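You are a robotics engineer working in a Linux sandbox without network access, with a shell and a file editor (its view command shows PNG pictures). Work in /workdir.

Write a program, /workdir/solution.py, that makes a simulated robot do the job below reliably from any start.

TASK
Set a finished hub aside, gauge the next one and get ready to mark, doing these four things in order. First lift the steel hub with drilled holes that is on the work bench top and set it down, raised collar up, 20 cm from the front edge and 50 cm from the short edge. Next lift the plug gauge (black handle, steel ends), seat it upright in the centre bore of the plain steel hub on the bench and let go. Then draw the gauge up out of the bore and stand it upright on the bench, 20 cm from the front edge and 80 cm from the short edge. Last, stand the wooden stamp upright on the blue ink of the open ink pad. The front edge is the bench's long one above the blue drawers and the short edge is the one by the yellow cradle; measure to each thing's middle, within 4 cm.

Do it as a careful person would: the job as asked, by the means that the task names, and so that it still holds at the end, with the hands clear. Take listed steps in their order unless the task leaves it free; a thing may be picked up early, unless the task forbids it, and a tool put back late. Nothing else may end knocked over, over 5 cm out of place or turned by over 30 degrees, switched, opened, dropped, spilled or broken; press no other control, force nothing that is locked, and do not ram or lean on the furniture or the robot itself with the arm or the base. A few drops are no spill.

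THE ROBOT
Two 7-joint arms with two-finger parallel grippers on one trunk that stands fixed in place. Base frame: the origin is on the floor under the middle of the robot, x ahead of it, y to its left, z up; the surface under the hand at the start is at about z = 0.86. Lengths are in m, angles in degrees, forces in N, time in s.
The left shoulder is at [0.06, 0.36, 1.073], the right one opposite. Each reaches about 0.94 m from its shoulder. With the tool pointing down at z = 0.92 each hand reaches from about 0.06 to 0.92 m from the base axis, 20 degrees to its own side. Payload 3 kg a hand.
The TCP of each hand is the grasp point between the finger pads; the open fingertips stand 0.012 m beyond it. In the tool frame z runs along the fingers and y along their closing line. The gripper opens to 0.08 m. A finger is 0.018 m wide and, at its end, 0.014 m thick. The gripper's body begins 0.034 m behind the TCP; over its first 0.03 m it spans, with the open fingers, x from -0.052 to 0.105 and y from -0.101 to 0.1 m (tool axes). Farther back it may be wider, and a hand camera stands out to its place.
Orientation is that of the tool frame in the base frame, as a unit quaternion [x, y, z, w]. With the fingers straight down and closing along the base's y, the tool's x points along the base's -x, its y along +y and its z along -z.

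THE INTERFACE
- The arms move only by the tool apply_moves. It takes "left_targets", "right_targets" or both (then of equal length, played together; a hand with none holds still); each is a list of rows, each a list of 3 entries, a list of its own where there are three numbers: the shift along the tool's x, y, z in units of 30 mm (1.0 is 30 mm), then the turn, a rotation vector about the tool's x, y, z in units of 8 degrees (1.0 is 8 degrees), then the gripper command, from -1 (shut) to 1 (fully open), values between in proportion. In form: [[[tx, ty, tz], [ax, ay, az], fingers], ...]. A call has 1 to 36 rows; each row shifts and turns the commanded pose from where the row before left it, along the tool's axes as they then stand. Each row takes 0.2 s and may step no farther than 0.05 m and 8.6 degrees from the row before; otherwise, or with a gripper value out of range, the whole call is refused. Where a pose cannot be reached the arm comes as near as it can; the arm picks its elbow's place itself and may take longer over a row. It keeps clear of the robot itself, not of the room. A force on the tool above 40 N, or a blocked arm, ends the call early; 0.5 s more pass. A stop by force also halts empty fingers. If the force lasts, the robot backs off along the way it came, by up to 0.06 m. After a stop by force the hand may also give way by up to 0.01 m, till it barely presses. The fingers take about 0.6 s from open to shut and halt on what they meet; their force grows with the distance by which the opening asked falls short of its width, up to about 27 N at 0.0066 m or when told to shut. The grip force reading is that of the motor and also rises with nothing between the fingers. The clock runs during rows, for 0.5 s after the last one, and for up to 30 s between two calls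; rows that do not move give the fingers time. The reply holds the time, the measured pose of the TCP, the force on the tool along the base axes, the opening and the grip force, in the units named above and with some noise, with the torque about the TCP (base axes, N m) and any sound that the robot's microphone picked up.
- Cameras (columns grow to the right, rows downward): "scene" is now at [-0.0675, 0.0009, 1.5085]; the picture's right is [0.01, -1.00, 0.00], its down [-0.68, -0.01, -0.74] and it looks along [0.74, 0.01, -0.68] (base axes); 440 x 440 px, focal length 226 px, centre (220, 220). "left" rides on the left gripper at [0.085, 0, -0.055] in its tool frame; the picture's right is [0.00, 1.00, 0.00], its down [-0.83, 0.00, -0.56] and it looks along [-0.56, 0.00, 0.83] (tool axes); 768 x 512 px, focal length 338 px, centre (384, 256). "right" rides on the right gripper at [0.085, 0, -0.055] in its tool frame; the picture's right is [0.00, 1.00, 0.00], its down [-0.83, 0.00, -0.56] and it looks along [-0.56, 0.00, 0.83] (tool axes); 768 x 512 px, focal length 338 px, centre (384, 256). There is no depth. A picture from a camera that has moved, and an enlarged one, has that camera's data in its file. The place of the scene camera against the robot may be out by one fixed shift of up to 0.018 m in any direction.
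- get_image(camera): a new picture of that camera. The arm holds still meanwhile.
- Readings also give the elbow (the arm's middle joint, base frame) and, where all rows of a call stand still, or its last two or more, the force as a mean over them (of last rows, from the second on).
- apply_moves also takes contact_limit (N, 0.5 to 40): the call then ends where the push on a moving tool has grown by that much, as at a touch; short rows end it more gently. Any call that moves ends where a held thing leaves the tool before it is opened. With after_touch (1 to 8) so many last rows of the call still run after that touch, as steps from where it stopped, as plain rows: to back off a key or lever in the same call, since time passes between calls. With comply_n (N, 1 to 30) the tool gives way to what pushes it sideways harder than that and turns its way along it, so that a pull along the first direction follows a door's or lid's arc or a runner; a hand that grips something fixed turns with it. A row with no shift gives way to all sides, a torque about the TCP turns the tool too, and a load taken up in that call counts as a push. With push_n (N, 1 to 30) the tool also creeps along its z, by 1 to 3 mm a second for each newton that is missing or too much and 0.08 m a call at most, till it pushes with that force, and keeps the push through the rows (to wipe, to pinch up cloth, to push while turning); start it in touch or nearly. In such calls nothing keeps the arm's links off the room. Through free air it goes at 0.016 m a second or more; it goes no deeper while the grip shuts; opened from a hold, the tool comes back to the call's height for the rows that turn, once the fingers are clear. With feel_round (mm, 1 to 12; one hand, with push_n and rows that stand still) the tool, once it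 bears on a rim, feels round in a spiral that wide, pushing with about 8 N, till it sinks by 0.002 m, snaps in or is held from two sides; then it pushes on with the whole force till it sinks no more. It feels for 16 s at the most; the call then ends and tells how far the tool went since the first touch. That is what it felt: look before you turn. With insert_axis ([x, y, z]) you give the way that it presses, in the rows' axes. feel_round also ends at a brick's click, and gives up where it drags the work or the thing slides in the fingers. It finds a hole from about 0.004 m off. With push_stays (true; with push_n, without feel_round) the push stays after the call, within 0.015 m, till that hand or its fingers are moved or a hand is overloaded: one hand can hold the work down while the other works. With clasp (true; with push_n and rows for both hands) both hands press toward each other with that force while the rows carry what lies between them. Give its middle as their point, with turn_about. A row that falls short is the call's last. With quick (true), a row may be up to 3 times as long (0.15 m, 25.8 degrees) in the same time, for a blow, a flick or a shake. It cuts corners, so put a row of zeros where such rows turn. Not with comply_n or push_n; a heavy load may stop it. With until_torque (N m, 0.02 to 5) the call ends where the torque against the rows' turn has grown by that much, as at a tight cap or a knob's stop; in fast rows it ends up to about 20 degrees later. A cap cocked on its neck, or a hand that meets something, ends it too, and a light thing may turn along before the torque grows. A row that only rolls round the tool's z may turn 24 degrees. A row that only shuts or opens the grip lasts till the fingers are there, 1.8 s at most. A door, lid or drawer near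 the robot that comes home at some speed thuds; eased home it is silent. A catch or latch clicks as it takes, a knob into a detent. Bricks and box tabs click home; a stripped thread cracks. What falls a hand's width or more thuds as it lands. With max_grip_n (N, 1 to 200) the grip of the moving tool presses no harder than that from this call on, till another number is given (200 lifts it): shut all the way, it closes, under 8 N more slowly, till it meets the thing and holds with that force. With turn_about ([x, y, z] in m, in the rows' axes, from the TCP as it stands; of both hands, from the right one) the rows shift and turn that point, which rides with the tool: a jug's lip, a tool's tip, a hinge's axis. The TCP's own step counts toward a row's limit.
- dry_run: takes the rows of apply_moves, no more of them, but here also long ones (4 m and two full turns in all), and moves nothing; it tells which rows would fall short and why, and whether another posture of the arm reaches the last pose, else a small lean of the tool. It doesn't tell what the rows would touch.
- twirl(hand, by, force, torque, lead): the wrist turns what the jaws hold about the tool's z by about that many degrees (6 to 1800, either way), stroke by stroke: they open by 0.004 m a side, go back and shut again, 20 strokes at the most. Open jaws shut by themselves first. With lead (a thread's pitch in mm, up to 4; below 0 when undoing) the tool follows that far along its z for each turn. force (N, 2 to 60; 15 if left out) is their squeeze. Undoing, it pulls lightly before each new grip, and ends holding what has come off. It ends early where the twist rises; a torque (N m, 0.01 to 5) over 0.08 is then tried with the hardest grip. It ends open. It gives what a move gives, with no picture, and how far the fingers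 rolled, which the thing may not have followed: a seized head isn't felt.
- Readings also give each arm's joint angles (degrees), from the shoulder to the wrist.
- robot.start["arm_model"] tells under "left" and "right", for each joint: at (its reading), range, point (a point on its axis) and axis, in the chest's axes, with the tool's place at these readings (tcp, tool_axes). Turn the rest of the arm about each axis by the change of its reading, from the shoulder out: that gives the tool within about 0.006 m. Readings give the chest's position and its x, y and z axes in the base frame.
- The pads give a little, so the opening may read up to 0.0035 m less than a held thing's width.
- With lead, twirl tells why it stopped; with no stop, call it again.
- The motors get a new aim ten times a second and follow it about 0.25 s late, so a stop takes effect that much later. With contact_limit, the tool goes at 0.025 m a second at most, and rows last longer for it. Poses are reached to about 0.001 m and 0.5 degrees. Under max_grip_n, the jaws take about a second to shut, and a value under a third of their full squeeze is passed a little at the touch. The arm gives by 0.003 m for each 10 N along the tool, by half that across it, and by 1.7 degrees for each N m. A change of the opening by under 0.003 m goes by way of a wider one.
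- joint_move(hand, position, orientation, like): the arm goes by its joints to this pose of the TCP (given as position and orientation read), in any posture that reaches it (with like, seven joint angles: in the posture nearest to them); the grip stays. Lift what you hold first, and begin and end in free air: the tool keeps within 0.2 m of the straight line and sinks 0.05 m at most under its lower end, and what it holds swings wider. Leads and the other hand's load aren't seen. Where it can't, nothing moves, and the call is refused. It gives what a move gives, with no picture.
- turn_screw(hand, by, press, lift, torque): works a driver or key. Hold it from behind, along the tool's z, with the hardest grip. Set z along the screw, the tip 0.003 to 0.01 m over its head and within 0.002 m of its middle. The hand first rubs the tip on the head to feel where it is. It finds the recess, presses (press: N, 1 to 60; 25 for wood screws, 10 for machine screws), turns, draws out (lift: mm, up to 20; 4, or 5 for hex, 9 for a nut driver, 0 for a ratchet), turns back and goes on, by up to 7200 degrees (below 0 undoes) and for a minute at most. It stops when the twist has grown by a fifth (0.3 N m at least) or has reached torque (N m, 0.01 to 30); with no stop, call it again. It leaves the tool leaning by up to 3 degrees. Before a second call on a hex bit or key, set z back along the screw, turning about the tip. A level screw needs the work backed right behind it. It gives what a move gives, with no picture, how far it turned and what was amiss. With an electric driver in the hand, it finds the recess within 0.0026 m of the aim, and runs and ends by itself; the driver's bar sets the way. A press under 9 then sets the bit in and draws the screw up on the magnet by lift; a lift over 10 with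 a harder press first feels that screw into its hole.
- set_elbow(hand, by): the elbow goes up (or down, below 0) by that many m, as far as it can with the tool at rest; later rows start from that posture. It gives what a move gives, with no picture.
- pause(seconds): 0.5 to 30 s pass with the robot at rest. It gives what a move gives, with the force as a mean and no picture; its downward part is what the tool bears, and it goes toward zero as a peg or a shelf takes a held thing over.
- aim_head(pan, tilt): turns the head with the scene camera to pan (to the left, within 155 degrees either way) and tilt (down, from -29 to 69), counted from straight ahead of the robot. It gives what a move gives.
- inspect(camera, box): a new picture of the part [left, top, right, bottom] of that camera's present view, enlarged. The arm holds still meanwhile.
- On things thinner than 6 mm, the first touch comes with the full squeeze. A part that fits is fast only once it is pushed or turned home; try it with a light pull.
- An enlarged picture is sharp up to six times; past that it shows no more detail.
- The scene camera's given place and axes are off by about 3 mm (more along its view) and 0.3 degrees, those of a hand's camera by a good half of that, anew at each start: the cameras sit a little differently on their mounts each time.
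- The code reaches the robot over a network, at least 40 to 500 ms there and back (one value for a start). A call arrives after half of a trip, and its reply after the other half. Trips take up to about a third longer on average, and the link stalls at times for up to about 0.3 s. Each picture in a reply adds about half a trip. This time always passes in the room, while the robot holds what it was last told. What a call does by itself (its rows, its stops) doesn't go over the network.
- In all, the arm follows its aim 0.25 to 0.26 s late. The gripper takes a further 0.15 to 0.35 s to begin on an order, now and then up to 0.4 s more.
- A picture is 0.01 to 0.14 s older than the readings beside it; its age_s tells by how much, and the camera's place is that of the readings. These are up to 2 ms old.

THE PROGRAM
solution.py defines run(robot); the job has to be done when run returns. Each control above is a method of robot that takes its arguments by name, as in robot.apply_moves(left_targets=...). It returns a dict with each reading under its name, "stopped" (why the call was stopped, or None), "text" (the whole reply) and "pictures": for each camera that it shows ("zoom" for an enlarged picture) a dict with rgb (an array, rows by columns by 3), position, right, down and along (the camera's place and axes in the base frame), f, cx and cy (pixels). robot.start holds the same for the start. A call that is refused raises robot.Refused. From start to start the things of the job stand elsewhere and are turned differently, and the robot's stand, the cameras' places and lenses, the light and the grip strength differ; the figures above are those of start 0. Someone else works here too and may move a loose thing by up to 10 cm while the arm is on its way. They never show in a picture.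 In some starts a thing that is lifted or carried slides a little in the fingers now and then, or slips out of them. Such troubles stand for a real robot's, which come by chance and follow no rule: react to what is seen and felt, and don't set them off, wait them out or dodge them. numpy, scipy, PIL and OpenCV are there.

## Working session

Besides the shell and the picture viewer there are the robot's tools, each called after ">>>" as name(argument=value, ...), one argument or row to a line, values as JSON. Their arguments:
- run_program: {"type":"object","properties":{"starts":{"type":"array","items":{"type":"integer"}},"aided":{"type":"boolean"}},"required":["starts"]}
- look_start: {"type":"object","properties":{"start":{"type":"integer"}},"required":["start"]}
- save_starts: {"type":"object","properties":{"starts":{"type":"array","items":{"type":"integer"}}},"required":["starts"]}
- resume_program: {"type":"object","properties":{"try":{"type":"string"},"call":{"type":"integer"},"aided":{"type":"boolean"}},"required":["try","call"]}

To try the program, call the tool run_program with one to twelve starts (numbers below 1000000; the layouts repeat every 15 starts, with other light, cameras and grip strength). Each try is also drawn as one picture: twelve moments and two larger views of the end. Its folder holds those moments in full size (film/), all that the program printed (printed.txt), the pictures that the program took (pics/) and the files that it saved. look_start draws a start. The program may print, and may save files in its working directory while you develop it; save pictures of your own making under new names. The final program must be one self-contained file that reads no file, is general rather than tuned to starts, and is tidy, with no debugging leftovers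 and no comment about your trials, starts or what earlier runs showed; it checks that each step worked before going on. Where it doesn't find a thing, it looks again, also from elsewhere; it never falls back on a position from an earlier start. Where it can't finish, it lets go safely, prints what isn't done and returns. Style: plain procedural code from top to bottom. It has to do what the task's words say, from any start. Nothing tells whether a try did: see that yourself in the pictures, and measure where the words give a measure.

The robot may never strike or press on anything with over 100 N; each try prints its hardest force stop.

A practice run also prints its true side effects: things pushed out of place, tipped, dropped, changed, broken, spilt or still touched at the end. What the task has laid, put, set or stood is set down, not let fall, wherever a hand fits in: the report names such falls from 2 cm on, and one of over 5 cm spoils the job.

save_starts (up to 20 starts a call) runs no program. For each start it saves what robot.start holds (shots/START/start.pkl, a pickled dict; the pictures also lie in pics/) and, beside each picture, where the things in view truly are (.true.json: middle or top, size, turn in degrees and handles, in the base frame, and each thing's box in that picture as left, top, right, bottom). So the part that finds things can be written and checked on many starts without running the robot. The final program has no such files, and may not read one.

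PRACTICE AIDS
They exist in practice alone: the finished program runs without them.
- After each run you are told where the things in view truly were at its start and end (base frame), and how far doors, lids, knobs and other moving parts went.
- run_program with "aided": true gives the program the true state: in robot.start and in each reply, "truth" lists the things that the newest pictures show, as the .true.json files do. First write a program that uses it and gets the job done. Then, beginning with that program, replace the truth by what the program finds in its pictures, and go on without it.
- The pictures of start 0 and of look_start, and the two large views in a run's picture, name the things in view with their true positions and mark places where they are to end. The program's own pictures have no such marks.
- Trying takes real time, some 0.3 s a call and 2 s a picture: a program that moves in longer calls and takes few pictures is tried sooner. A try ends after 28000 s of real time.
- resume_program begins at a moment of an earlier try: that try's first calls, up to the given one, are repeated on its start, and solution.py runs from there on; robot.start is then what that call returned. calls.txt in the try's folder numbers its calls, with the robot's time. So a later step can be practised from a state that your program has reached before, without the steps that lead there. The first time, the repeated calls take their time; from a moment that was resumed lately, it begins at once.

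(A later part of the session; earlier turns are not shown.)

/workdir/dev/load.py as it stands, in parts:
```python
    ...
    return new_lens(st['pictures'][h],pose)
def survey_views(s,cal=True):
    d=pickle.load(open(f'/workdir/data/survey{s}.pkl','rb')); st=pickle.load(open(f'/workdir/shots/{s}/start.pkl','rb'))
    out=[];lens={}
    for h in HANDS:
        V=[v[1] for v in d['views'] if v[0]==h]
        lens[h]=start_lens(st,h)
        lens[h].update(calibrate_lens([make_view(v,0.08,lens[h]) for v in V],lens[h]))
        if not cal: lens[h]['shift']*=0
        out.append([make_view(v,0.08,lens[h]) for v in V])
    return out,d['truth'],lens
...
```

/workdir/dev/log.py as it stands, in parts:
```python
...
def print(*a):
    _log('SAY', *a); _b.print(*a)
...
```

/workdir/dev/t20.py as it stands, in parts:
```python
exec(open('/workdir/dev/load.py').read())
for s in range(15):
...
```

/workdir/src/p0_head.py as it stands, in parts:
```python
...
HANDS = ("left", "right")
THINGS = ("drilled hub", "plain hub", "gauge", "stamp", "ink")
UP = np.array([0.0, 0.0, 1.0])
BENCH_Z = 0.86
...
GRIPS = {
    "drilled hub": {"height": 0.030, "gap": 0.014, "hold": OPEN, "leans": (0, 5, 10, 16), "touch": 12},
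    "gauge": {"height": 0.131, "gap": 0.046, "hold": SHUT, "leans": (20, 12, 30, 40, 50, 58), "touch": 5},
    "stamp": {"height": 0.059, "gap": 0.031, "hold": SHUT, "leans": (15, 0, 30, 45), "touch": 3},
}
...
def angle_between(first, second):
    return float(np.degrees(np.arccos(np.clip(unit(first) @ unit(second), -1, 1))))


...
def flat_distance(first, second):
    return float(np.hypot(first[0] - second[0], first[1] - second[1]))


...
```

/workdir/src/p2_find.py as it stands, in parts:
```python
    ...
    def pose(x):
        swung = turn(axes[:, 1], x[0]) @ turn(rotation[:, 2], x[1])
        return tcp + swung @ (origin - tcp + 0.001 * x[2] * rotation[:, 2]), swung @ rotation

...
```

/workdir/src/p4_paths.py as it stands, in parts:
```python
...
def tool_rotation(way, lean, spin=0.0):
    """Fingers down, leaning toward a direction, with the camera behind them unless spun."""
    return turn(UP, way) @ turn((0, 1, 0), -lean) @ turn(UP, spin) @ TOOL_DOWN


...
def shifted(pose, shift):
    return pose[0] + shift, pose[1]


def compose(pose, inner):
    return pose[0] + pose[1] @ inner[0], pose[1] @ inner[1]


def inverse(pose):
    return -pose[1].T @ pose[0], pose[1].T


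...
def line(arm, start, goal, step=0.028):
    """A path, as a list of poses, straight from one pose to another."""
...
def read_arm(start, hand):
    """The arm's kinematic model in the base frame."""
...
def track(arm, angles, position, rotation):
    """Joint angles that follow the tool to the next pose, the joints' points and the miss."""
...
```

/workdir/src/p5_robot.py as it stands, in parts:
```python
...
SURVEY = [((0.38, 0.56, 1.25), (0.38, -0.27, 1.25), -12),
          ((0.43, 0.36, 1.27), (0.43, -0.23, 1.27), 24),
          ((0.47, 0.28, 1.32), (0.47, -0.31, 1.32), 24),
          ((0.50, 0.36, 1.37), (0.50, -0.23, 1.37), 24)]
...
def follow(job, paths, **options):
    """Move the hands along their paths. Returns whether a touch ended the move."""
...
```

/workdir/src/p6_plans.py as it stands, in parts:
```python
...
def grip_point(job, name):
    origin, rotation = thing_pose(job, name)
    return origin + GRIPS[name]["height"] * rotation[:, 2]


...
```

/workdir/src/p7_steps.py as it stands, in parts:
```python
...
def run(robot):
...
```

>>> run_program(
  starts=[4,15,20,21,22,23,24,25],
  aided=true,
)

```text
start 4: the program crashed; ended at 11 s after 12 calls; force stops 0; side effects: none; picture: runs/032_start4/film.png
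truly, at the start (base frame, m): drilled steel hub middle [0.715, 0.107, 0.877], turned -144.0 degrees; work bench top [0.69, -0.3, 0.86], turned -90.0 degrees; bore plug gauge middle [0.529, 0.099, 0.93], turned 7.0 degrees; hub bore top [0.7, -0.247, 0.86], turned -126.0 degrees; rubber stamp middle [0.421, -0.172, 0.899], turned 111.0 degrees; ink pad top [0.599, -0.42, 0.874], turned 156.0 degrees; ink pad middle [0.584, -0.453, 0.868], turned 156.0 degrees; plain steel hub middle [0.7, -0.247, 0.877], turned -86.0 degrees
truly, at the end (base frame, m): drilled steel hub middle [0.715, 0.107, 0.877], turned -144.0 degrees; work bench top [0.69, -0.3, 0.86], turned -90.0 degrees; bore plug gauge middle [0.529, 0.099, 0.93], turned 7.0 degrees; hub bore top [0.7, -0.247, 0.86], turned -126.0 degrees; rubber stamp middle [0.421, -0.172, 0.899], turned 111.0 degrees; ink pad top [0.599, -0.42, 0.874], turned 156.0 degrees
Traceback (most recent call last):
  File "solution.py", line 1710, in run
    spy = _Spy(robot); t0 = _time.process_time(); _run(spy); _log('CPU', round(_time.process_time() - t0)); _log('END t', spy.t, 'calls', spy.calls, 'pics', spy.n)
                                                  ~~~~^^^^^
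  File "solution.py", line 1630, in run
    step(job)
    ~~~~^^^^^
  File "solution.py", line 1456, in set_hub_aside
    hand = pick_up(job, "drilled hub", target_of)
  File "solution.py", line 1353, in pick_up
    plan = plan_transfer(job, name, target_of())
  File "solution.py", line 1705, in plan_transfer
    p = _plan_transfer(job, name, target)
  File "solution.py", line 1285, in plan_transfer
    ends = [grip_point(job, name)] + [target["place"]] * standing
                                     ~~~~~~~~~~~~~~~~~~^~~~~~~~~~
TypeError: can't multiply sequence by non-int of type 'numpy.bool'

start 15: the program crashed; ended at 12 s after 12 calls; force stops 0; side effects: none; picture: runs/032_start15/film.png
truly, at the start (base frame, m): drilled steel hub middle [0.75, 0.333, 0.877], turned 69.0 degrees; work bench top [0.69, -0.25, 0.86], turned -90.0 degrees; bore plug gauge middle [0.824, 0.102, 0.93], turned 59.0 degrees; hub bore top [0.653, -0.084, 0.86], turned 131.0 degrees; rubber stamp middle [0.468, -0.107, 0.899], turned 14.0 degrees; ink pad top [0.493, -0.527, 0.874], turned -48.0 degrees; plain steel hub middle [0.653, -0.084, 0.877], turned 171.0 degrees; ink pad middle [0.52, -0.503, 0.868], turned -48.0 degrees; small spray bottle trigger middle [0.911, 0.02, 1.04], turned to -0.0 degrees (shut 0.0, open 20.0); bolt middle [0.98, -0.29, 0.883], turned 0.0 degrees; bolt middle [0.98, -0.32, 0.883], turned 2.0 degrees; bolt middle [0.98, -0.26, 0.883], turned -2.0 degrees; steel parts dish middle [0.98, -0.29, 0.881], turned -90.0 degrees; wire brush middle [0.94, 0.27, 0.88], turned -87.0 degrees
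truly, at the end (base frame, m): drilled steel hub middle [0.75, 0.333, 0.877], turned 69.0 degrees; work bench top [0.69, -0.25, 0.86], turned -90.0 degrees; bore plug gauge middle [0.824, 0.102, 0.93], turned 59.0 degrees; hub bore top [0.653, -0.084, 0.86], turned 131.0 degrees; rubber stamp middle [0.468, -0.107, 0.899], turned 14.0 degrees; ink pad top [0.493, -0.527, 0.874], turned -48.0 degrees
truly, parts that move: small spray bottle trigger turns from 0 (shut) to 20 (open) degrees: -0 at the start, -0 to -0 on the way, -0 at the end
Traceback (most recent call last):
  File "solution.py", line 1710, in run
    spy = _Spy(robot); t0 = _time.process_time(); _run(spy); _log('CPU', round(_time.process_time() - t0)); _log('END t', spy.t, 'calls', spy.calls, 'pics', spy.n)
                                                  ~~~~^^^^^
  File "solution.py", line 1630, in run
    step(job)
    ~~~~^^^^^
  File "solution.py", line 1456, in set_hub_aside
    hand = pick_up(job, "drilled hub", target_of)
  File "solution.py", line 1353, in pick_up
    plan = plan_transfer(job, name, target_of())
  File "solution.py", line 1705, in plan_transfer
    p = _plan_transfer(job, name, target)
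  File "solution.py", line 1285, in plan_transfer
    ends = [grip_point(job, name)] + [target["place"]] * standing
                                     ~~~~~~~~~~~~~~~~~~^~~~~~~~~~
TypeError: can't multiply sequence by non-int of type 'numpy.bool'

start 20: the program crashed; ended at 11 s after 12 calls; force stops 0; side effects: none; picture: runs/032_start20/film.png
truly, at the start (base frame, m): drilled steel hub middle [0.626, 0.317, 0.877], turned 86.0 degrees; work bench top [0.74, -0.25, 0.86], turned -90.0 degrees; bore plug gauge middle [0.65, 0.035, 0.93], turned 14.0 degrees; hub bore top [0.716, -0.12, 0.86], turned 59.0 degrees; rubber stamp middle [0.526, -0.118, 0.899], turned -122.0 degrees; ink pad top [0.396, -0.155, 0.874], turned 17.0 degrees; ink pad middle [0.385, -0.12, 0.868], turned 17.0 degrees; plain steel hub middle [0.716, -0.12, 0.877], turned 99.0 degrees; left bench drawer middle [0.491, 0.25, 0.731], slid to 0.0 (shut 0.0, open 0.34)
truly, at the end (base frame, m): drilled steel hub middle [0.626, 0.317, 0.877], turned 86.0 degrees; work bench top [0.74, -0.25, 0.86], turned -90.0 degrees; bore plug gauge middle [0.65, 0.035, 0.93], turned 14.0 degrees; hub bore top [0.716, -0.12, 0.86], turned 59.0 degrees; rubber stamp middle [0.526, -0.118, 0.899], turned -122.0 degrees; ink pad top [0.396, -0.155, 0.874], turned 17.0 degrees
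truly, parts that move: left bench drawer slides from 0 (shut) to 340 (open) mm: 0 at the start, 0 to 0 on the way, 0 at the end
Traceback (most recent call last):
  File "solution.py", line 1710, in run
    spy = _Spy(robot); t0 = _time.process_time(); _run(spy); _log('CPU', round(_time.process_time() - t0)); _log('END t', spy.t, 'calls', spy.calls, 'pics', spy.n)
                                                  ~~~~^^^^^
  File "solution.py", line 1630, in run
    step(job)
    ~~~~^^^^^
  File "solution.py", line 1456, in set_hub_aside
    hand = pick_up(job, "drilled hub", target_of)
  File "solution.py", line 1353, in pick_up
    plan = plan_transfer(job, name, target_of())
  File "solution.py", line 1705, in plan_transfer
    p = _plan_transfer(job, name, target)
  File "solution.py", line 1285, in plan_transfer
    ends = [grip_point(job, name)] + [target["place"]] * standing
                                     ~~~~~~~~~~~~~~~~~~^~~~~~~~~~
TypeError: can't multiply sequence by non-int of type 'numpy.bool'

start 21: the program crashed; ended at 10 s after 12 calls; force stops 0; side effects: none; picture: runs/032_start21/film.png
truly, at the start (base frame, m): drilled steel hub middle [0.727, 0.317, 0.877], turned 166.0 degrees; work bench top [0.79, -0.2, 0.86], turned -90.0 degrees; bore plug gauge middle [0.657, 0.076, 0.93], turned 14.0 degrees; hub bore top [0.814, -0.182, 0.86], turned 46.0 degrees; rubber stamp middle [0.441, -0.065, 0.899], turned -88.0 degrees; ink pad top [0.518, -0.4, 0.874], turned 89.0 degrees; ink pad middle [0.482, -0.399, 0.868], turned 89.0 degrees; left bench drawer middle [0.541, 0.3, 0.731], slid to 0.0 (shut 0.0, open 0.34); plain steel hub middle [0.814, -0.182, 0.877], turned 86.0 degrees
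truly, at the end (base frame, m): drilled steel hub middle [0.727, 0.317, 0.877], turned 166.0 degrees; work bench top [0.79, -0.2, 0.86], turned -90.0 degrees; bore plug gauge middle [0.657, 0.076, 0.93], turned 14.0 degrees; hub bore top [0.814, -0.182, 0.86], turned 46.0 degrees; rubber stamp middle [0.441, -0.065, 0.899], turned -88.0 degrees; ink pad top [0.518, -0.4, 0.874], turned 89.0 degrees
truly, parts that move: left bench drawer slides from 0 (shut) to 340 (open) mm: 0 at the start, 0 to 0 on the way, 0 at the end
Traceback (most recent call last):
  File "solution.py", line 1710, in run
    spy = _Spy(robot); t0 = _time.process_time(); _run(spy); _log('CPU', round(_time.process_time() - t0)); _log('END t', spy.t, 'calls', spy.calls, 'pics', spy.n)
                                                  ~~~~^^^^^
  File "solution.py", line 1630, in run
    step(job)
    ~~~~^^^^^
  File "solution.py", line 1456, in set_hub_aside
    hand = pick_up(job, "drilled hub", target_of)
  File "solution.py", line 1353, in pick_up
    plan = plan_transfer(job, name, target_of())
  File "solution.py", line 1705, in plan_transfer
    p = _plan_transfer(job, name, target)
  File "solution.py", line 1285, in plan_transfer
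    ends = [grip_point(job, name)] + [target["place"]] * standing
                                     ~~~~~~~~~~~~~~~~~~^~~~~~~~~~
TypeError: can't multiply sequence by non-int of type 'numpy.bool'

start 22: the program crashed; ended at 10 s after 12 calls; force stops 0; side effects: none; picture: runs/032_start22/film.png
truly, at the start (base frame, m): drilled steel hub middle [0.764, 0.398, 0.877], turned 94.0 degrees; work bench top [0.69, -0.3, 0.86], turned -90.0 degrees; bore plug gauge middle [0.535, 0.12, 0.93], turned 132.0 degrees; hub bore top [0.706, -0.068, 0.86], turned -8.0 degrees; rubber stamp middle [0.617, -0.243, 0.899], turned 88.0 degrees; ink pad top [0.475, -0.362, 0.874], turned 35.0 degrees; plain steel hub middle [0.706, -0.068, 0.877], turned 32.0 degrees; ink pad middle [0.454, -0.332, 0.868], turned 35.0 degrees; small spray bottle trigger middle [0.911, -0.03, 1.04], turned to -0.0 degrees (shut 0.0, open 20.0)
truly, at the end (base frame, m): drilled steel hub middle [0.764, 0.398, 0.877], turned 94.0 degrees; work bench top [0.69, -0.3, 0.86], turned -90.0 degrees; bore plug gauge middle [0.535, 0.12, 0.93], turned 132.0 degrees; hub bore top [0.706, -0.068, 0.86], turned -8.0 degrees; rubber stamp middle [0.617, -0.243, 0.899], turned 88.0 degrees; ink pad top [0.475, -0.362, 0.874], turned 35.0 degrees
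truly, parts that move: small spray bottle trigger turns from 0 (shut) to 20 (open) degrees: -0 at the start, -0 to -0 on the way, -0 at the end
Traceback (most recent call last):
  File "solution.py", line 1710, in run
    spy = _Spy(robot); t0 = _time.process_time(); _run(spy); _log('CPU', round(_time.process_time() - t0)); _log('END t', spy.t, 'calls', spy.calls, 'pics', spy.n)
                                                  ~~~~^^^^^
  File "solution.py", line 1630, in run
    step(job)
    ~~~~^^^^^
  File "solution.py", line 1456, in set_hub_aside
    hand = pick_up(job, "drilled hub", target_of)
  File "solution.py", line 1353, in pick_up
    plan = plan_transfer(job, name, target_of())
  File "solution.py", line 1705, in plan_transfer
    p = _plan_transfer(job, name, target)
  File "solution.py", line 1285, in plan_transfer
    ends = [grip_point(job, name)] + [target["place"]] * standing
                                     ~~~~~~~~~~~~~~~~~~^~~~~~~~~~
TypeError: can't multiply sequence by non-int of type 'numpy.bool'

start 23: the program crashed; ended at 17 s after 12 calls; force stops 0; side effects: none; picture: runs/032_start23/film.png
truly, at the start (base frame, m): drilled steel hub middle [0.728, 0.063, 0.877], turned 118.0 degrees; work bench top [0.74, -0.3, 0.86], turned -90.0 degrees; bore plug gauge middle [0.55, -0.077, 0.93], turned -104.0 degrees; hub bore top [0.733, -0.323, 0.86], turned -164.0 degrees; rubber stamp middle [0.563, -0.15, 0.899], turned 83.0 degrees; ink pad top [0.571, -0.543, 0.874], turned 93.0 degrees; ink pad middle [0.535, -0.545, 0.868], turned 93.0 degrees; plain steel hub middle [0.733, -0.323, 0.877], turned -124.0 degrees; right bench drawer middle [0.491, -0.52, 0.731], slid to 0.0 (shut 0.0, open 0.34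); feeder index button middle [0.725, -0.695, 0.93], slid to -0.0 (shut 0.0, open 0.004); left bench drawer middle [0.491, 0.2, 0.731], slid to 0.0 (shut 0.0, open 0.34); mark button middle [0.725, -0.768, 0.93], slid to -0.0 (shut 0.0, open 0.004)
truly, at the end (base frame, m): drilled steel hub middle [0.728, 0.063, 0.877], turned 118.0 degrees; work bench top [0.74, -0.3, 0.86], turned -90.0 degrees; bore plug gauge middle [0.55, -0.077, 0.93], turned -104.0 degrees; hub bore top [0.733, -0.323, 0.86], turned -164.0 degrees; rubber stamp middle [0.563, -0.15, 0.899], turned 83.0 degrees; ink pad top [0.571, -0.543, 0.874], turned 93.0 degrees
truly, parts that move: right bench drawer slides from 0 (shut) to 340 (open) mm: 0 at the start, 0 to 0 on the way, 0 at the end; feeder index button slides from 0 (shut) to 4 (open) mm: -0 at the start, -0 to -0 on the way, -0 at the end; left bench drawer slides from 0 (shut) to 340 (open) mm: 0 at the start, 0 to 0 on the way, 0 at the end; mark button slides from 0 (shut) to 4 (open) mm: -0 at the start, -0 to -0 on the way, -0 at the end
Traceback (most recent call last):
  File "solution.py", line 1710, in run
    spy = _Spy(robot); t0 = _time.process_time(); _run(spy); _log('CPU', round(_time.process_time() - t0)); _log('END t', spy.t, 'calls', spy.calls, 'pics', spy.n)
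                                                  ~~~~^^^^^
  File "solution.py", line 1630, in run
    step(job)
    ~~~~^^^^^
  File "solution.py", line 1456, in set_hub_aside
    hand = pick_up(job, "drilled hub", target_of)
  File "solution.py", line 1353, in pick_up
    plan = plan_transfer(job, name, target_of())
  File "solution.py", line 1705, in plan_transfer
    p = _plan_transfer(job, name, target)
  File "solution.py", line 1285, in plan_transfer
    ends = [grip_point(job, name)] + [target["place"]] * standing
                                     ~~~~~~~~~~~~~~~~~~^~~~~~~~~~
TypeError: can't multiply sequence by non-int of type 'numpy.bool'

start 24: the program crashed; ended at 11 s after 12 calls; force stops 0; side effects: none; picture: runs/032_start24/film.png
truly, at the start (base frame, m): drilled steel hub middle [0.818, 0.273, 0.877], turned -33.0 degrees; work bench top [0.79, -0.2, 0.86], turned -90.0 degrees; bore plug gauge middle [0.74, 0.038, 0.93], turned 148.0 degrees; hub bore top [0.873, -0.152, 0.86], turned 51.0 degrees; rubber stamp middle [0.635, -0.248, 0.899], turned 106.0 degrees; ink pad top [0.506, -0.234, 0.874], turned 106.0 degrees; ink pad middle [0.471, -0.244, 0.868], turned 106.0 degrees; plain steel hub middle [0.873, -0.152, 0.877], turned 91.0 degrees; left bench drawer middle [0.541, 0.3, 0.731], slid to 0.0 (shut 0.0, open 0.34)
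truly, at the end (base frame, m): drilled steel hub middle [0.818, 0.273, 0.877], turned -33.0 degrees; work bench top [0.79, -0.2, 0.86], turned -90.0 degrees; bore plug gauge middle [0.74, 0.038, 0.93], turned 148.0 degrees; hub bore top [0.873, -0.152, 0.86], turned 51.0 degrees; rubber stamp middle [0.635, -0.248, 0.899], turned 106.0 degrees; ink pad top [0.506, -0.234, 0.874], turned 106.0 degrees
truly, parts that move: left bench drawer slides from 0 (shut) to 340 (open) mm: 0 at the start, 0 to 0 on the way, 0 at the end
Traceback (most recent call last):
  File "solution.py", line 1710, in run
    spy = _Spy(robot); t0 = _time.process_time(); _run(spy); _log('CPU', round(_time.process_time() - t0)); _log('END t', spy.t, 'calls', spy.calls, 'pics', spy.n)
                                                  ~~~~^^^^^
  File "solution.py", line 1630, in run
    step(job)
    ~~~~^^^^^
  File "solution.py", line 1456, in set_hub_aside
    hand = pick_up(job, "drilled hub", target_of)
  File "solution.py", line 1353, in pick_up
    plan = plan_transfer(job, name, target_of())
  File "solution.py", line 1705, in plan_transfer
    p = _plan_transfer(job, name, target)
  File "solution.py", line 1285, in plan_transfer
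    ends = [grip_point(job, name)] + [target["place"]] * standing
                                     ~~~~~~~~~~~~~~~~~~^~~~~~~~~~
TypeError: can't multiply sequence by non-int of type 'numpy.bool'

start 25: the program crashed; ended at 10 s after 12 calls; force stops 0; side effects: none; picture: runs/032_start25/film.png
truly, at the start (base frame, m): drilled steel hub middle [0.757, 0.254, 0.877], turned -167.0 degrees; work bench top [0.79, -0.2, 0.86], turned -90.0 degrees; bore plug gauge middle [0.969, 0.195, 0.93], turned 55.0 degrees; hub bore top [0.852, -0.2, 0.86], turned -38.0 degrees; rubber stamp middle [0.704, -0.002, 0.899], turned -32.0 degrees; ink pad top [0.556, -0.384, 0.874], turned 100.0 degrees; ink pad middle [0.52, -0.39, 0.868], turned 100.0 degrees; left bench drawer middle [0.541, 0.3, 0.731], slid to 0.0 (shut 0.0, open 0.34)
truly, at the end (base frame, m): drilled steel hub middle [0.757, 0.254, 0.877], turned -167.0 degrees; work bench top [0.79, -0.2, 0.86], turned -90.0 degrees; bore plug gauge middle [0.969, 0.195, 0.93], turned 55.0 degrees; hub bore top [0.852, -0.2, 0.86], turned -38.0 degrees; rubber stamp middle [0.704, -0.002, 0.899], turned -32.0 degrees; ink pad top [0.556, -0.384, 0.874], turned 100.0 degrees
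truly, parts that move: left bench drawer slides from 0 (shut) to 340 (open) mm: 0 at the start, 0 to 0 on the way, 0 at the end
Traceback (most recent call last):
  File "solution.py", line 1710, in run
    spy = _Spy(robot); t0 = _time.process_time(); _run(spy); _log('CPU', round(_time.process_time() - t0)); _log('END t', spy.t, 'calls', spy.calls, 'pics', spy.n)
                                                  ~~~~^^^^^
  File "solution.py", line 1630, in run
    step(job)
    ~~~~^^^^^
  File "solution.py", line 1456, in set_hub_aside
    hand = pick_up(job, "drilled hub", target_of)
  File "solution.py", line 1353, in pick_up
    plan = plan_transfer(job, name, target_of())
  File "solution.py", line 1705, in plan_transfer
    p = _plan_transfer(job, name, target)
  File "solution.py", line 1285, in plan_transfer
    ends = [grip_point(job, name)] + [target["place"]] * standing
                                     ~~~~~~~~~~~~~~~~~~^~~~~~~~~~
TypeError: can't multiply sequence by non-int of type 'numpy.bool'
```

```bash
cd /workdir && python3 - <<'EOF'
p='src/p6_plans.py'; s=open(p).read()
s=s.replace('''[grip_point(job, name)] + [target["place"]] * standing''','''[grip_point(job, name), target["place"]] if standing else [grip_point(job, name)]''')
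open(p,'w').write(s)
EOF
cat > dev/mock.py <<'EOF'
exec(open('/workdir/dev/load.py').read())
import os
TN={'drilled hub':'drilled steel hub','plain hub':'plain steel hub','gauge':'bore plug gauge','stamp':'rubber stamp'}
class Mock:
    class Refused(Exception): pass
    def __init__(s,n):
        s.n=n; s.start=pickle.load(open(f'/workdir/shots/{n}/start.pkl','rb')); s.t=0; s.calls=0
        s.arms={h:read_arm(s.start,h) for h in HANDS}; s.q={h:np.radians(s.start[h+'_joint angles']) for h in HANDS}
        s.pose={h:(np.array(s.start[h+'_position']),s.arms[h]['tool']) for h in HANDS}; s.g={h:1 for h in HANDS}; s.held=None; s.world=None; s.hook=None
    def read(s,stopped=None):
        r={'t':s.t,'stopped':stopped,'text':''}
        for h in HANDS:
            hd=s.held if s.held and s.held[0]==h else None; w={'drilled hub':29,'gauge':8,'stamp':.6}[hd[1]] if hd else 0
            r.update({h+'_position':s.pose[h][0].tolist(),h+'_orientation':Rotation.from_matrix(s.pose[h][1]).as_quat().tolist(),h+'_joint angles':np.degrees(s.q[h]).tolist(),
              h+'_finger_gap':GRIPS[hd[1]]['gap'] if hd else 0.04*(s.g[h]+1),h+'_grip_force':25 if s.g[h]<0 else 0,h+'_wrist_force':[0,0,-w],h+'_mean force':[0,0,-w]})
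        return r
    def pause(s,seconds): s.t+=seconds; return s.read()
    def dry_run(s,**k): return {'text':'every row'}
    def joint_move(s,hand,**k): s.q[hand]=np.radians(s.start[hand+'_joint angles']); [s.step(hand) for _ in range(20)]; return s.read()
    def step(s,h):
        q,_,e=track(s.arms[h],s.q[h][None],s.pose[h][0][None],s.pose[h][1][None]); s.q[h]=q[0]; return e[0]
    def apply_moves(s,**k):
        s.calls+=1; s.t+=0.6
        for h in HANDS:
            rows=k.get(h+'_targets',[]); worst=0; assert len(rows)<=36
            for sh,ro,g in rows:
                assert np.linalg.norm(sh)*0.03<=0.05 and np.linalg.norm(ro)*8<=8.6,(sh,ro)
                s.t+=0.2; s.pose[h]=compose(s.pose[h],(np.array(sh)*0.03,Rotation.from_rotvec(np.array(ro)*8,degrees=True).as_matrix()))
                if 'push_n' in k: s.pose[h]=shifted(s.pose[h],s.pose[h][1]@k['insert_axis']*0.002)
                worst=max(worst,s.step(h))
                if g!=s.g[h]:
                    s.g[h]=g
                    if s.held and s.held[0]==h: s.held=None
                    else:
                        for n in GRIPS:
                            o,R=s.world[n]
                            if g==GRIPS[n]['hold'] and np.linalg.norm(o+GRIPS[n]['height']*R[:,2]-s.pose[h][0])<0.006: s.held=(h,n,compose(inverse(s.pose[h]),(o,R)))
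                if s.held and s.held[0]==h:
                    n=s.held[1]; s.world[n]=compose(s.pose[h],s.held[2]); o=s.world[n][0]
                    floor=BENCH_Z+(0.014 if n=='stamp' and flat_distance(o,s.world['ink'][0])<0.03 else 0)
                    if o[2]<floor-1e-4 and 'contact_limit' in k:
                        s.pose[h]=shifted(s.pose[h],(floor-o[2])*UP); s.world[n]=compose(s.pose[h],s.held[2]); return s.read('as much as was asked')
            if worst>0.006: print('   (miss',round(worst,3),h,')')
        if s.hook: s.hook(s)
        return s.read()
_real_survey=survey
def survey(job,wanted):
    m=job['robot']; cache=f'/workdir/data/map{m.n}.pkl'
    if 'field' not in job:
        if not os.path.exists(cache) or os.environ.get('FRESH'):
            global survey_views
            V,_,lens=_sv(m.n); keep=survey_views; j=dict(job,lens=lens,field=None); survey_views=lambda job,offset:dict(zip(HANDS,V)); _real_survey(j,THINGS); survey_views=keep
            pickle.dump({k:j[k] for k in ('field','bench','things')},open(cache,'wb'))
        job.update(pickle.load(open(cache,'rb')))
        m.world=m.world or {n:(t['origin'],t['rotation']) for n,t in job['things'].items()}
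    for *positions,lean in SURVEY:
        follow(job,{h:line(job['arms'][h],job['aim'][h],(np.array(p),tool_rotation(0,lean))) for h,p in zip(HANDS,positions)})
    job['things']={n:{'origin':o,'rotation':R} for n,(o,R) in m.world.items()}
_sv=survey_views
def take_view(job,hand): return None
def look_at_held(job): return None
def fit_bore(view,origin): return origin
def find_again(job,name,view):
    o,R=job['robot'].world[name]; d=flat_distance(o,job['things'][name]['origin']); job['things'][name]={'origin':o,'rotation':R}; return d
_pt=plan_transfer
def plan_transfer(job,name,target):
    p=_pt(job,name,target)
    if VERBOSE: print('   PLAN',name,p and f"{p['hand']} cost {p['cost']:.1f} lean {angle_between(p['grasp'][1][:,2],-UP):.0f} spin {p.get('spin')}")
    return p
VERBOSE=True
if __name__=='__main__' and len(sys.argv)>1 and sys.argv[1].isdigit():
    for n in map(int,sys.argv[1:]):
        t0=time.time(); m=Mock(n); print('start',n); run(m); print('  t',round(m.t),'calls',m.calls,'cpu',round(time.time()-t0))
EOF
python3 - <<'EOF'
p='/workdir/dev/load.py'; s=open(p).read()
s=s.replace("def survey_views(s,cal=True):","_job_survey_views=survey_views\ndef survey_views(s,cal=True):")
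open(p,'w').write(s)
EOF
(python3 dev/mock.py 0 2 4 6 8 10 12 14 > /tmp/m0.txt 2>&1 &  python3 dev/mock.py 1 3 5 7 9 11 13 > /tmp/m1.txt 2>&1; wait); cat /tmp/m0.txt /tmp/m1.txt | sed 's/ spin None//; s/   PLAN//' | tr '\n' ';' | sed 's/start/\nstart/g'
```

```text
start 0; drilled hub left cost 0.3 lean 0; gauge left cost 0.0 lean 20; gauge left cost 0.0 lean 20; gauge left cost 0.0 lean 20; stamp right cost 1.6 lean 15;All four steps are done.;  t 136 calls 58 cpu 35;
start 2; drilled hub left cost 1.5 lean 0; gauge right cost 1.6 lean 30; gauge right cost 1.6 lean 30; gauge right cost 0.0 lean 20; stamp left cost 1.0 lean 15;All four steps are done.;  t 151 calls 60 cpu 36;
start 4; drilled hub None;Trying to set the drilled hub aside: no clear way to move the drilled hub; drilled hub None;Trying to set the drilled hub aside: no clear way to move the drilled hub; drilled hub None;Trying to set the drilled hub aside: no clear way to move the drilled hub; drilled hub None;Trying to set the drilled hub aside: no clear way to move the drilled hub; drilled hub None;Trying to set the drilled hub aside: no clear way to move the drilled hub; drilled hub None;Trying to set the drilled hub aside: no clear way to move the drilled hub;Not done: set the drilled hub aside; seat the gauge in the plain hub; stand the gauge on the bench; stand the stamp on the ink;  t 122 calls 36 cpu 152;
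start 6; drilled hub left cost 0.0 lean 0; gauge right cost 0.0 lean 20; gauge right cost 0.0 lean 20; gauge right cost 0.0 lean 20; stamp right cost 0.7 lean 15;All four steps are done.;  t 135 calls 58 cpu 51;
start 8; drilled hub left cost 25.8 lean 0; gauge right cost 0.4 lean 20; gauge right cost 0.4 lean 20; gauge right cost 0.4 lean 20; stamp right cost 0.8 lean 15;All four steps are done.;  t 145 calls 58 cpu 63;
start 10; drilled hub left cost 0.0 lean 0; gauge None; gauge left cost 4.2 lean 50; gauge right cost 1.0 lean 20; gauge right cost 0.4 lean 20; stamp right cost 0.7 lean 15;All four steps are done.;  t 164 calls 68 cpu 43;
start 12; drilled hub left cost 0.0 lean 0; gauge left cost 0.0 lean 20; gauge left cost 0.0 lean 20; gauge left cost 0.0 lean 20; stamp right cost 2.8 lean 15;All four steps are done.;  t 132 calls 58 cpu 73;
start 14; drilled hub left cost 0.0 lean 0; gauge left cost 1.6 lean 30; gauge left cost 1.6 lean 30; gauge right cost 0.0 lean 20; stamp right cost 1.1 lean 15;All four steps are done.;  t 137 calls 58 cpu 76;
start 1; drilled hub left cost 0.0 lean 0; gauge right cost 0.0 lean 20; gauge right cost 0.0 lean 20; gauge right cost 0.0 lean 20; stamp right cost 0.5 lean 15;All four steps are done.;  t 132 calls 58 cpu 46;
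start 3; drilled hub left cost 0.2 lean 0; gauge left cost 0.0 lean 20; gauge left cost 0.0 lean 20; gauge left cost 0.0 lean 20; stamp right cost 1.5 lean 15;All four steps are done.;  t 135 calls 58 cpu 38;
start 5; drilled hub left cost 0.0 lean 0; gauge left cost 0.0 lean 20; gauge left cost 0.0 lean 20; gauge left cost 0.0 lean 20; stamp right cost 1.4 lean 15;All four steps are done.;  t 141 calls 60 cpu 34;
start 7; drilled hub left cost 0.2 lean 0; gauge left cost 0.0 lean 20; gauge left cost 0.0 lean 20; gauge left cost 0.0 lean 20; stamp left cost 0.7 lean 15;All four steps are done.;  t 130 calls 58 cpu 34;
start 9; drilled hub left cost 0.0 lean 0; gauge right cost 0.0 lean 20; gauge right cost 0.0 lean 20; gauge right cost 0.0 lean 20; stamp left cost 0.0 lean 15;All four steps are done.;  t 145 calls 59 cpu 30;
start 11; drilled hub left cost 0.3 lean 0; gauge left cost 0.0 lean 20; gauge left cost 0.0 lean 20; gauge left cost 0.0 lean 20; stamp right cost 2.1 lean 15;All four steps are done.;  t 139 calls 59 cpu 42;
start 13; drilled hub None;Trying to set the drilled hub aside: no clear way to move the drilled hub; drilled hub None;Trying to set the drilled hub aside: no clear way to move the drilled hub; drilled hub None;Trying to set the drilled hub aside: no clear way to move the drilled hub; drilled hub None;Trying to set the drilled hub aside: no clear way to move the drilled hub; drilled hub None;Trying to set the drilled hub aside: no clear way to move the drilled hub; drilled hub None;Trying to set the drilled hub aside: no clear way to move the drilled hub;Not done: set the drilled hub aside; seat the gauge in the plain hub; stand the gauge on the bench; stand the stamp on the ink;  t 122 calls 36 cpu 190;
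```

```bash
cd /workdir && ls . src dev && wc -l src/*.py && cat src/p0_head.py src/p3_map.py
```

```text
.:
__pycache__
data
dev
pics
runs
shots
solution.py
src
src_old_hook
start0

dev:
a.png
base.py
build.sh
exp1.py
exp10.py
exp11.py
exp2.py
exp3.py
exp4.py
exp5.py
exp6.py
exp7.py
exp8.py
exp9.py
fing.py
h0.png
h1.png
load.py
log.py
m1.png
m2.png
mock.py
prof.py
resume.py
show.py
t0.py
t1.py
t10.py
t11.py
t12.png
t12.py
t13.py
t14.png
t14.py
t15.png
t15.py
t16.py
t17.png
t17.py
t18.py
t19.py
t2.py
t20.py
t3.py
t4.py
t5.py
t6.py
t7.py
t8.py
t9.py
truth.py
v1.png
v2.png

src:
p0_head.py
p1_pictures.py
p2_find.py
p3_map.py
p4_paths.py
p5_robot.py
p6_plans.py
p7_steps.py
  105 src/p0_head.py
  182 src/p1_pictures.py
  407 src/p2_find.py
   80 src/p3_map.py
  215 src/p4_paths.py
  181 src/p5_robot.py
  138 src/p6_plans.py
  331 src/p7_steps.py
 1639 total
"""Set the drilled hub aside, gauge the plain hub, stand the gauge down and ink the stamp.

Lengths are in metres, angles in degrees and forces in newtons. A pose is a pair of a position
and a rotation matrix in the base frame. The origin of a thing is the middle of its underside.
"""
import itertools

import cv2
import numpy as np
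from scipy import ndimage
from scipy.spatial.transform import Rotation

HANDS = ("left", "right")
THINGS = ("drilled hub", "plain hub", "gauge", "stamp", "ink")
UP = np.array([0.0, 0.0, 1.0])
BENCH_Z = 0.86

# Round things as stacks of cylinders: (radius, bottom, top).
HUB_RADIUS = 0.095
BORE_RADIUS = 0.023
HUB = [(0.0945, 0.0, 0.0135), (0.0375, 0.0135, 0.0335)]
HUB_CHAMFERS = [((0.0245, 0.034), (0.023, 0.0325)), ((0.0365, 0.034), (0.038, 0.0325)),
                ((0.0932, 0.014), (0.095, 0.0122))]
HUB_HOLES = [(0.013, 0.066, 0), (0.006, 0.078, 30), (0.006, 0.078, 60), (0.0045, 0.054, 45)]
GAUGE = [(0.0229, 0.0012, 0.029), (0.010, 0.030, 0.125), (0.0229, 0.126, 0.140)]
GAUGE_BANDS = [(0.0107, 0.0353), (0.010, 0.0413), (0.0105, 0.1133), (0.0105, 0.118)]
STAMP_BASE = (0.0305, 0.014, 0.017)
STAMP_KNOB = [(0.008, 0.018), (0.007, 0.036), (0.011, 0.046), (0.016, 0.058), (0.015, 0.067),
              (0.009, 0.074), (0.002, 0.077)]
INK_SIZE = (0.096, 0.058)
INK_HEIGHT = 0.014

# The heights on which a thing's foot and its top may rest once it has been dropped.
ON_BENCH = [(0.0, 0.0)]
FLOORS = {"gauge": list(itertools.product((0.0, 0.007, 0.014, 0.021, 0.028, 0.034), repeat=2)),
          "stamp": list(itertools.product((0.0, INK_HEIGHT), repeat=2))}

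OPEN, SHUT = 1.0, -1.0

# Where each thing is gripped, the gap and the command that hold it, the leans of the hand by
# preference, and the push that tells that the thing is down. The hub is too heavy for the pads,
# so the fingers are spread inside its bore, where their backs bite harder.
GRIPS = {
    "drilled hub": {"height": 0.030, "gap": 0.014, "hold": OPEN, "leans": (0, 5, 10, 16), "touch": 12},
    "gauge": {"height": 0.131, "gap": 0.046, "hold": SHUT, "leans": (20, 12, 30, 40, 50, 58), "touch": 5},
    "stamp": {"height": 0.059, "gap": 0.031, "hold": SHUT, "leans": (15, 0, 30, 45), "touch": 3},
}


class Trouble(Exception):
    """A step did not go as planned."""


# ---------------------------------------------------------------- geometry

def unit(vector):
    return vector / np.maximum(np.linalg.norm(vector, axis=-1, keepdims=True), 1e-9)


def turn(axis, degrees):
    return Rotation.from_rotvec(unit(np.asarray(axis, float)) * np.radians(degrees)).as_matrix()


def turn_onto(first, second):
    return turn(np.cross(first, second), angle_between(first, second))


def heading(degrees):
    return np.array([np.cos(np.radians(degrees)), np.sin(np.radians(degrees)), 0.0])


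def bearing(vector):
    return float(np.degrees(np.arctan2(vector[1], vector[0])))


def angle_between(first, second):
    return float(np.degrees(np.arccos(np.clip(unit(first) @ unit(second), -1, 1))))


def on_bench(point, height=0.0):
    return np.array([point[0], point[1], BENCH_Z + height])


def flat_distance(first, second):
    return float(np.hypot(first[0] - second[0], first[1] - second[1]))


def circle(radius, height, count):
    angles = np.linspace(0, 2 * np.pi, count, endpoint=False)
    return np.stack([radius * np.cos(angles), radius * np.sin(angles), np.full(count, height)], 1)


def box_corners(*axes):
    return np.array(list(itertools.product(*axes)), float)


def best_on_grid(score, start, spans, counts):
    """Maximise a vectorised score on ever finer grids round the best point so far."""
    best, spans = np.array(start, float), np.array(spans, float)
    for count in counts:
        grid = best + np.array(list(itertools.product(*[np.unique(np.linspace(-s, s, count)) for s in spans])))
        scores = score(grid)
        best, spans = grid[np.argmax(scores)], spans * 2.5 / (count - 1)
    return best, float(np.max(scores))


# ---------------------------------------------------------------- obstacles

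CELL = 0.01
MAP_LOW = np.array([0.0, -1.0, BENCH_Z])
MAP_SHAPE = (140, 220, 60)


def stereo_points(reference, others):
    """3D points of the textured parts of a view, by a sweep of depths against other views."""
    def blurred(image):
        return cv2.blur(image, (7, 7))

    def detail(view):
        grey = cv2.GaussianBlur(view["image"].mean(2), (0, 0), 0.8)
        return grey - cv2.GaussianBlur(grey, (0, 0), 6)

    height, width = reference["free"].shape
    pixels = np.dstack(np.meshgrid(np.arange(width), np.arange(height))).astype(float)
    pattern = detail(reference)
    mean = blurred(pattern)
    variance = np.maximum(blurred(pattern * pattern) - mean * mean, 0)
    layers = [np.dstack([detail(view), view["free"]]) for view in others]
    corners = pixels[[0, 0, -1, -1], [0, -1, -1, 0]]
    inverse_depths = np.arange(0.2, 4.2, 0.025)
    best, choice = np.full((height, width), -1.0, np.float32), np.zeros((height, width), np.float32)
    for inverse in inverse_depths:
        plane = reference["position"] + rays(reference, corners) / inverse
        match = np.ones((height, width), np.float32)
        for view, layer in zip(others, layers):
            warp = cv2.getPerspectiveTransform(corners.astype(np.float32), project(view, plane).astype(np.float32))
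            other, free = cv2.split(cv2.warpPerspective(layer, warp, (width, height),
                                                        flags=cv2.INTER_LINEAR | cv2.WARP_INVERSE_MAP))
            other_mean = blurred(other)
            spread = variance + blurred(other * other) - other_mean * other_mean
            match = np.minimum(match, free * 2 * (blurred(pattern * other) - mean * other_mean) / (spread + 2))
        better = match > best
        best[better], choice[better] = match[better], inverse
    levels = np.where((best > 0.75) & (variance > 8) & (reference["free"] > 0), choice * 40, 0).astype(np.int16)
    cv2.filterSpeckles(levels, 0, 60, 1)
    good = levels > 0
    return reference["position"] + rays(reference, pixels[good]) / choice[good][:, None]


def confirmed(points, reference, witnesses):
    """The points whose colour most of the witness views that see them agree on."""
    points = points[(points[:, 2] > BENCH_Z + 0.015) & (points[:, 0] < MAP_LOW[0] + MAP_SHAPE[0] * CELL)]
    points = points[:len(points) // 100 * 100].reshape(-1, 100, 3)
    if len(points) == 0:
        return np.zeros((0, 3))
    colour = sample(reference, reference["image"], points)
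    votes = 0
    for view in witnesses:
        alike = np.abs(sample(view, view["image"], points) - colour).max(-1) < 40
        votes = votes + np.where(alike, 1, -1) * (sample(view, view["free"], points) > 0.99)
    return points[votes >= 0]


def height_map(points, known):
    """Heights of what stands on the bench, without the things that the known spheres cover."""
    for *centre, radius in known:
        points = points[np.linalg.norm(points - centre, axis=1) > radius + 0.022]
    cells = np.floor((points - MAP_LOW) / CELL).astype(int)
    cells = cells[np.all((cells >= (0, 0, 2)) & (cells < MAP_SHAPE), 1)]
    counts = np.zeros(MAP_SHAPE, np.float32)
    np.add.at(counts, tuple(cells.T), 1)
    solid = (counts >= 2) & (ndimage.uniform_filter(counts, 3) * 27 >= 30)
    labels, count = ndimage.label(ndimage.binary_dilation(solid, np.ones((3, 3, 7))))
    grounded = np.isin(np.arange(count + 1), labels[:, :, :3])
    large = np.bincount(labels[solid], minlength=count + 1) >= 60
    solid &= (grounded | large)[labels]
    return (solid * np.arange(1, MAP_SHAPE[2] + 1)).max(2) * CELL


def distance_field(heights):
    solid = np.arange(MAP_SHAPE[2]) * CELL < heights[:, :, None] - 1e-6
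    if not solid.any():
        return np.ones(MAP_SHAPE, np.float32)
    return (ndimage.distance_transform_edt(~solid) * CELL - CELL / 2).astype(np.float32)
```

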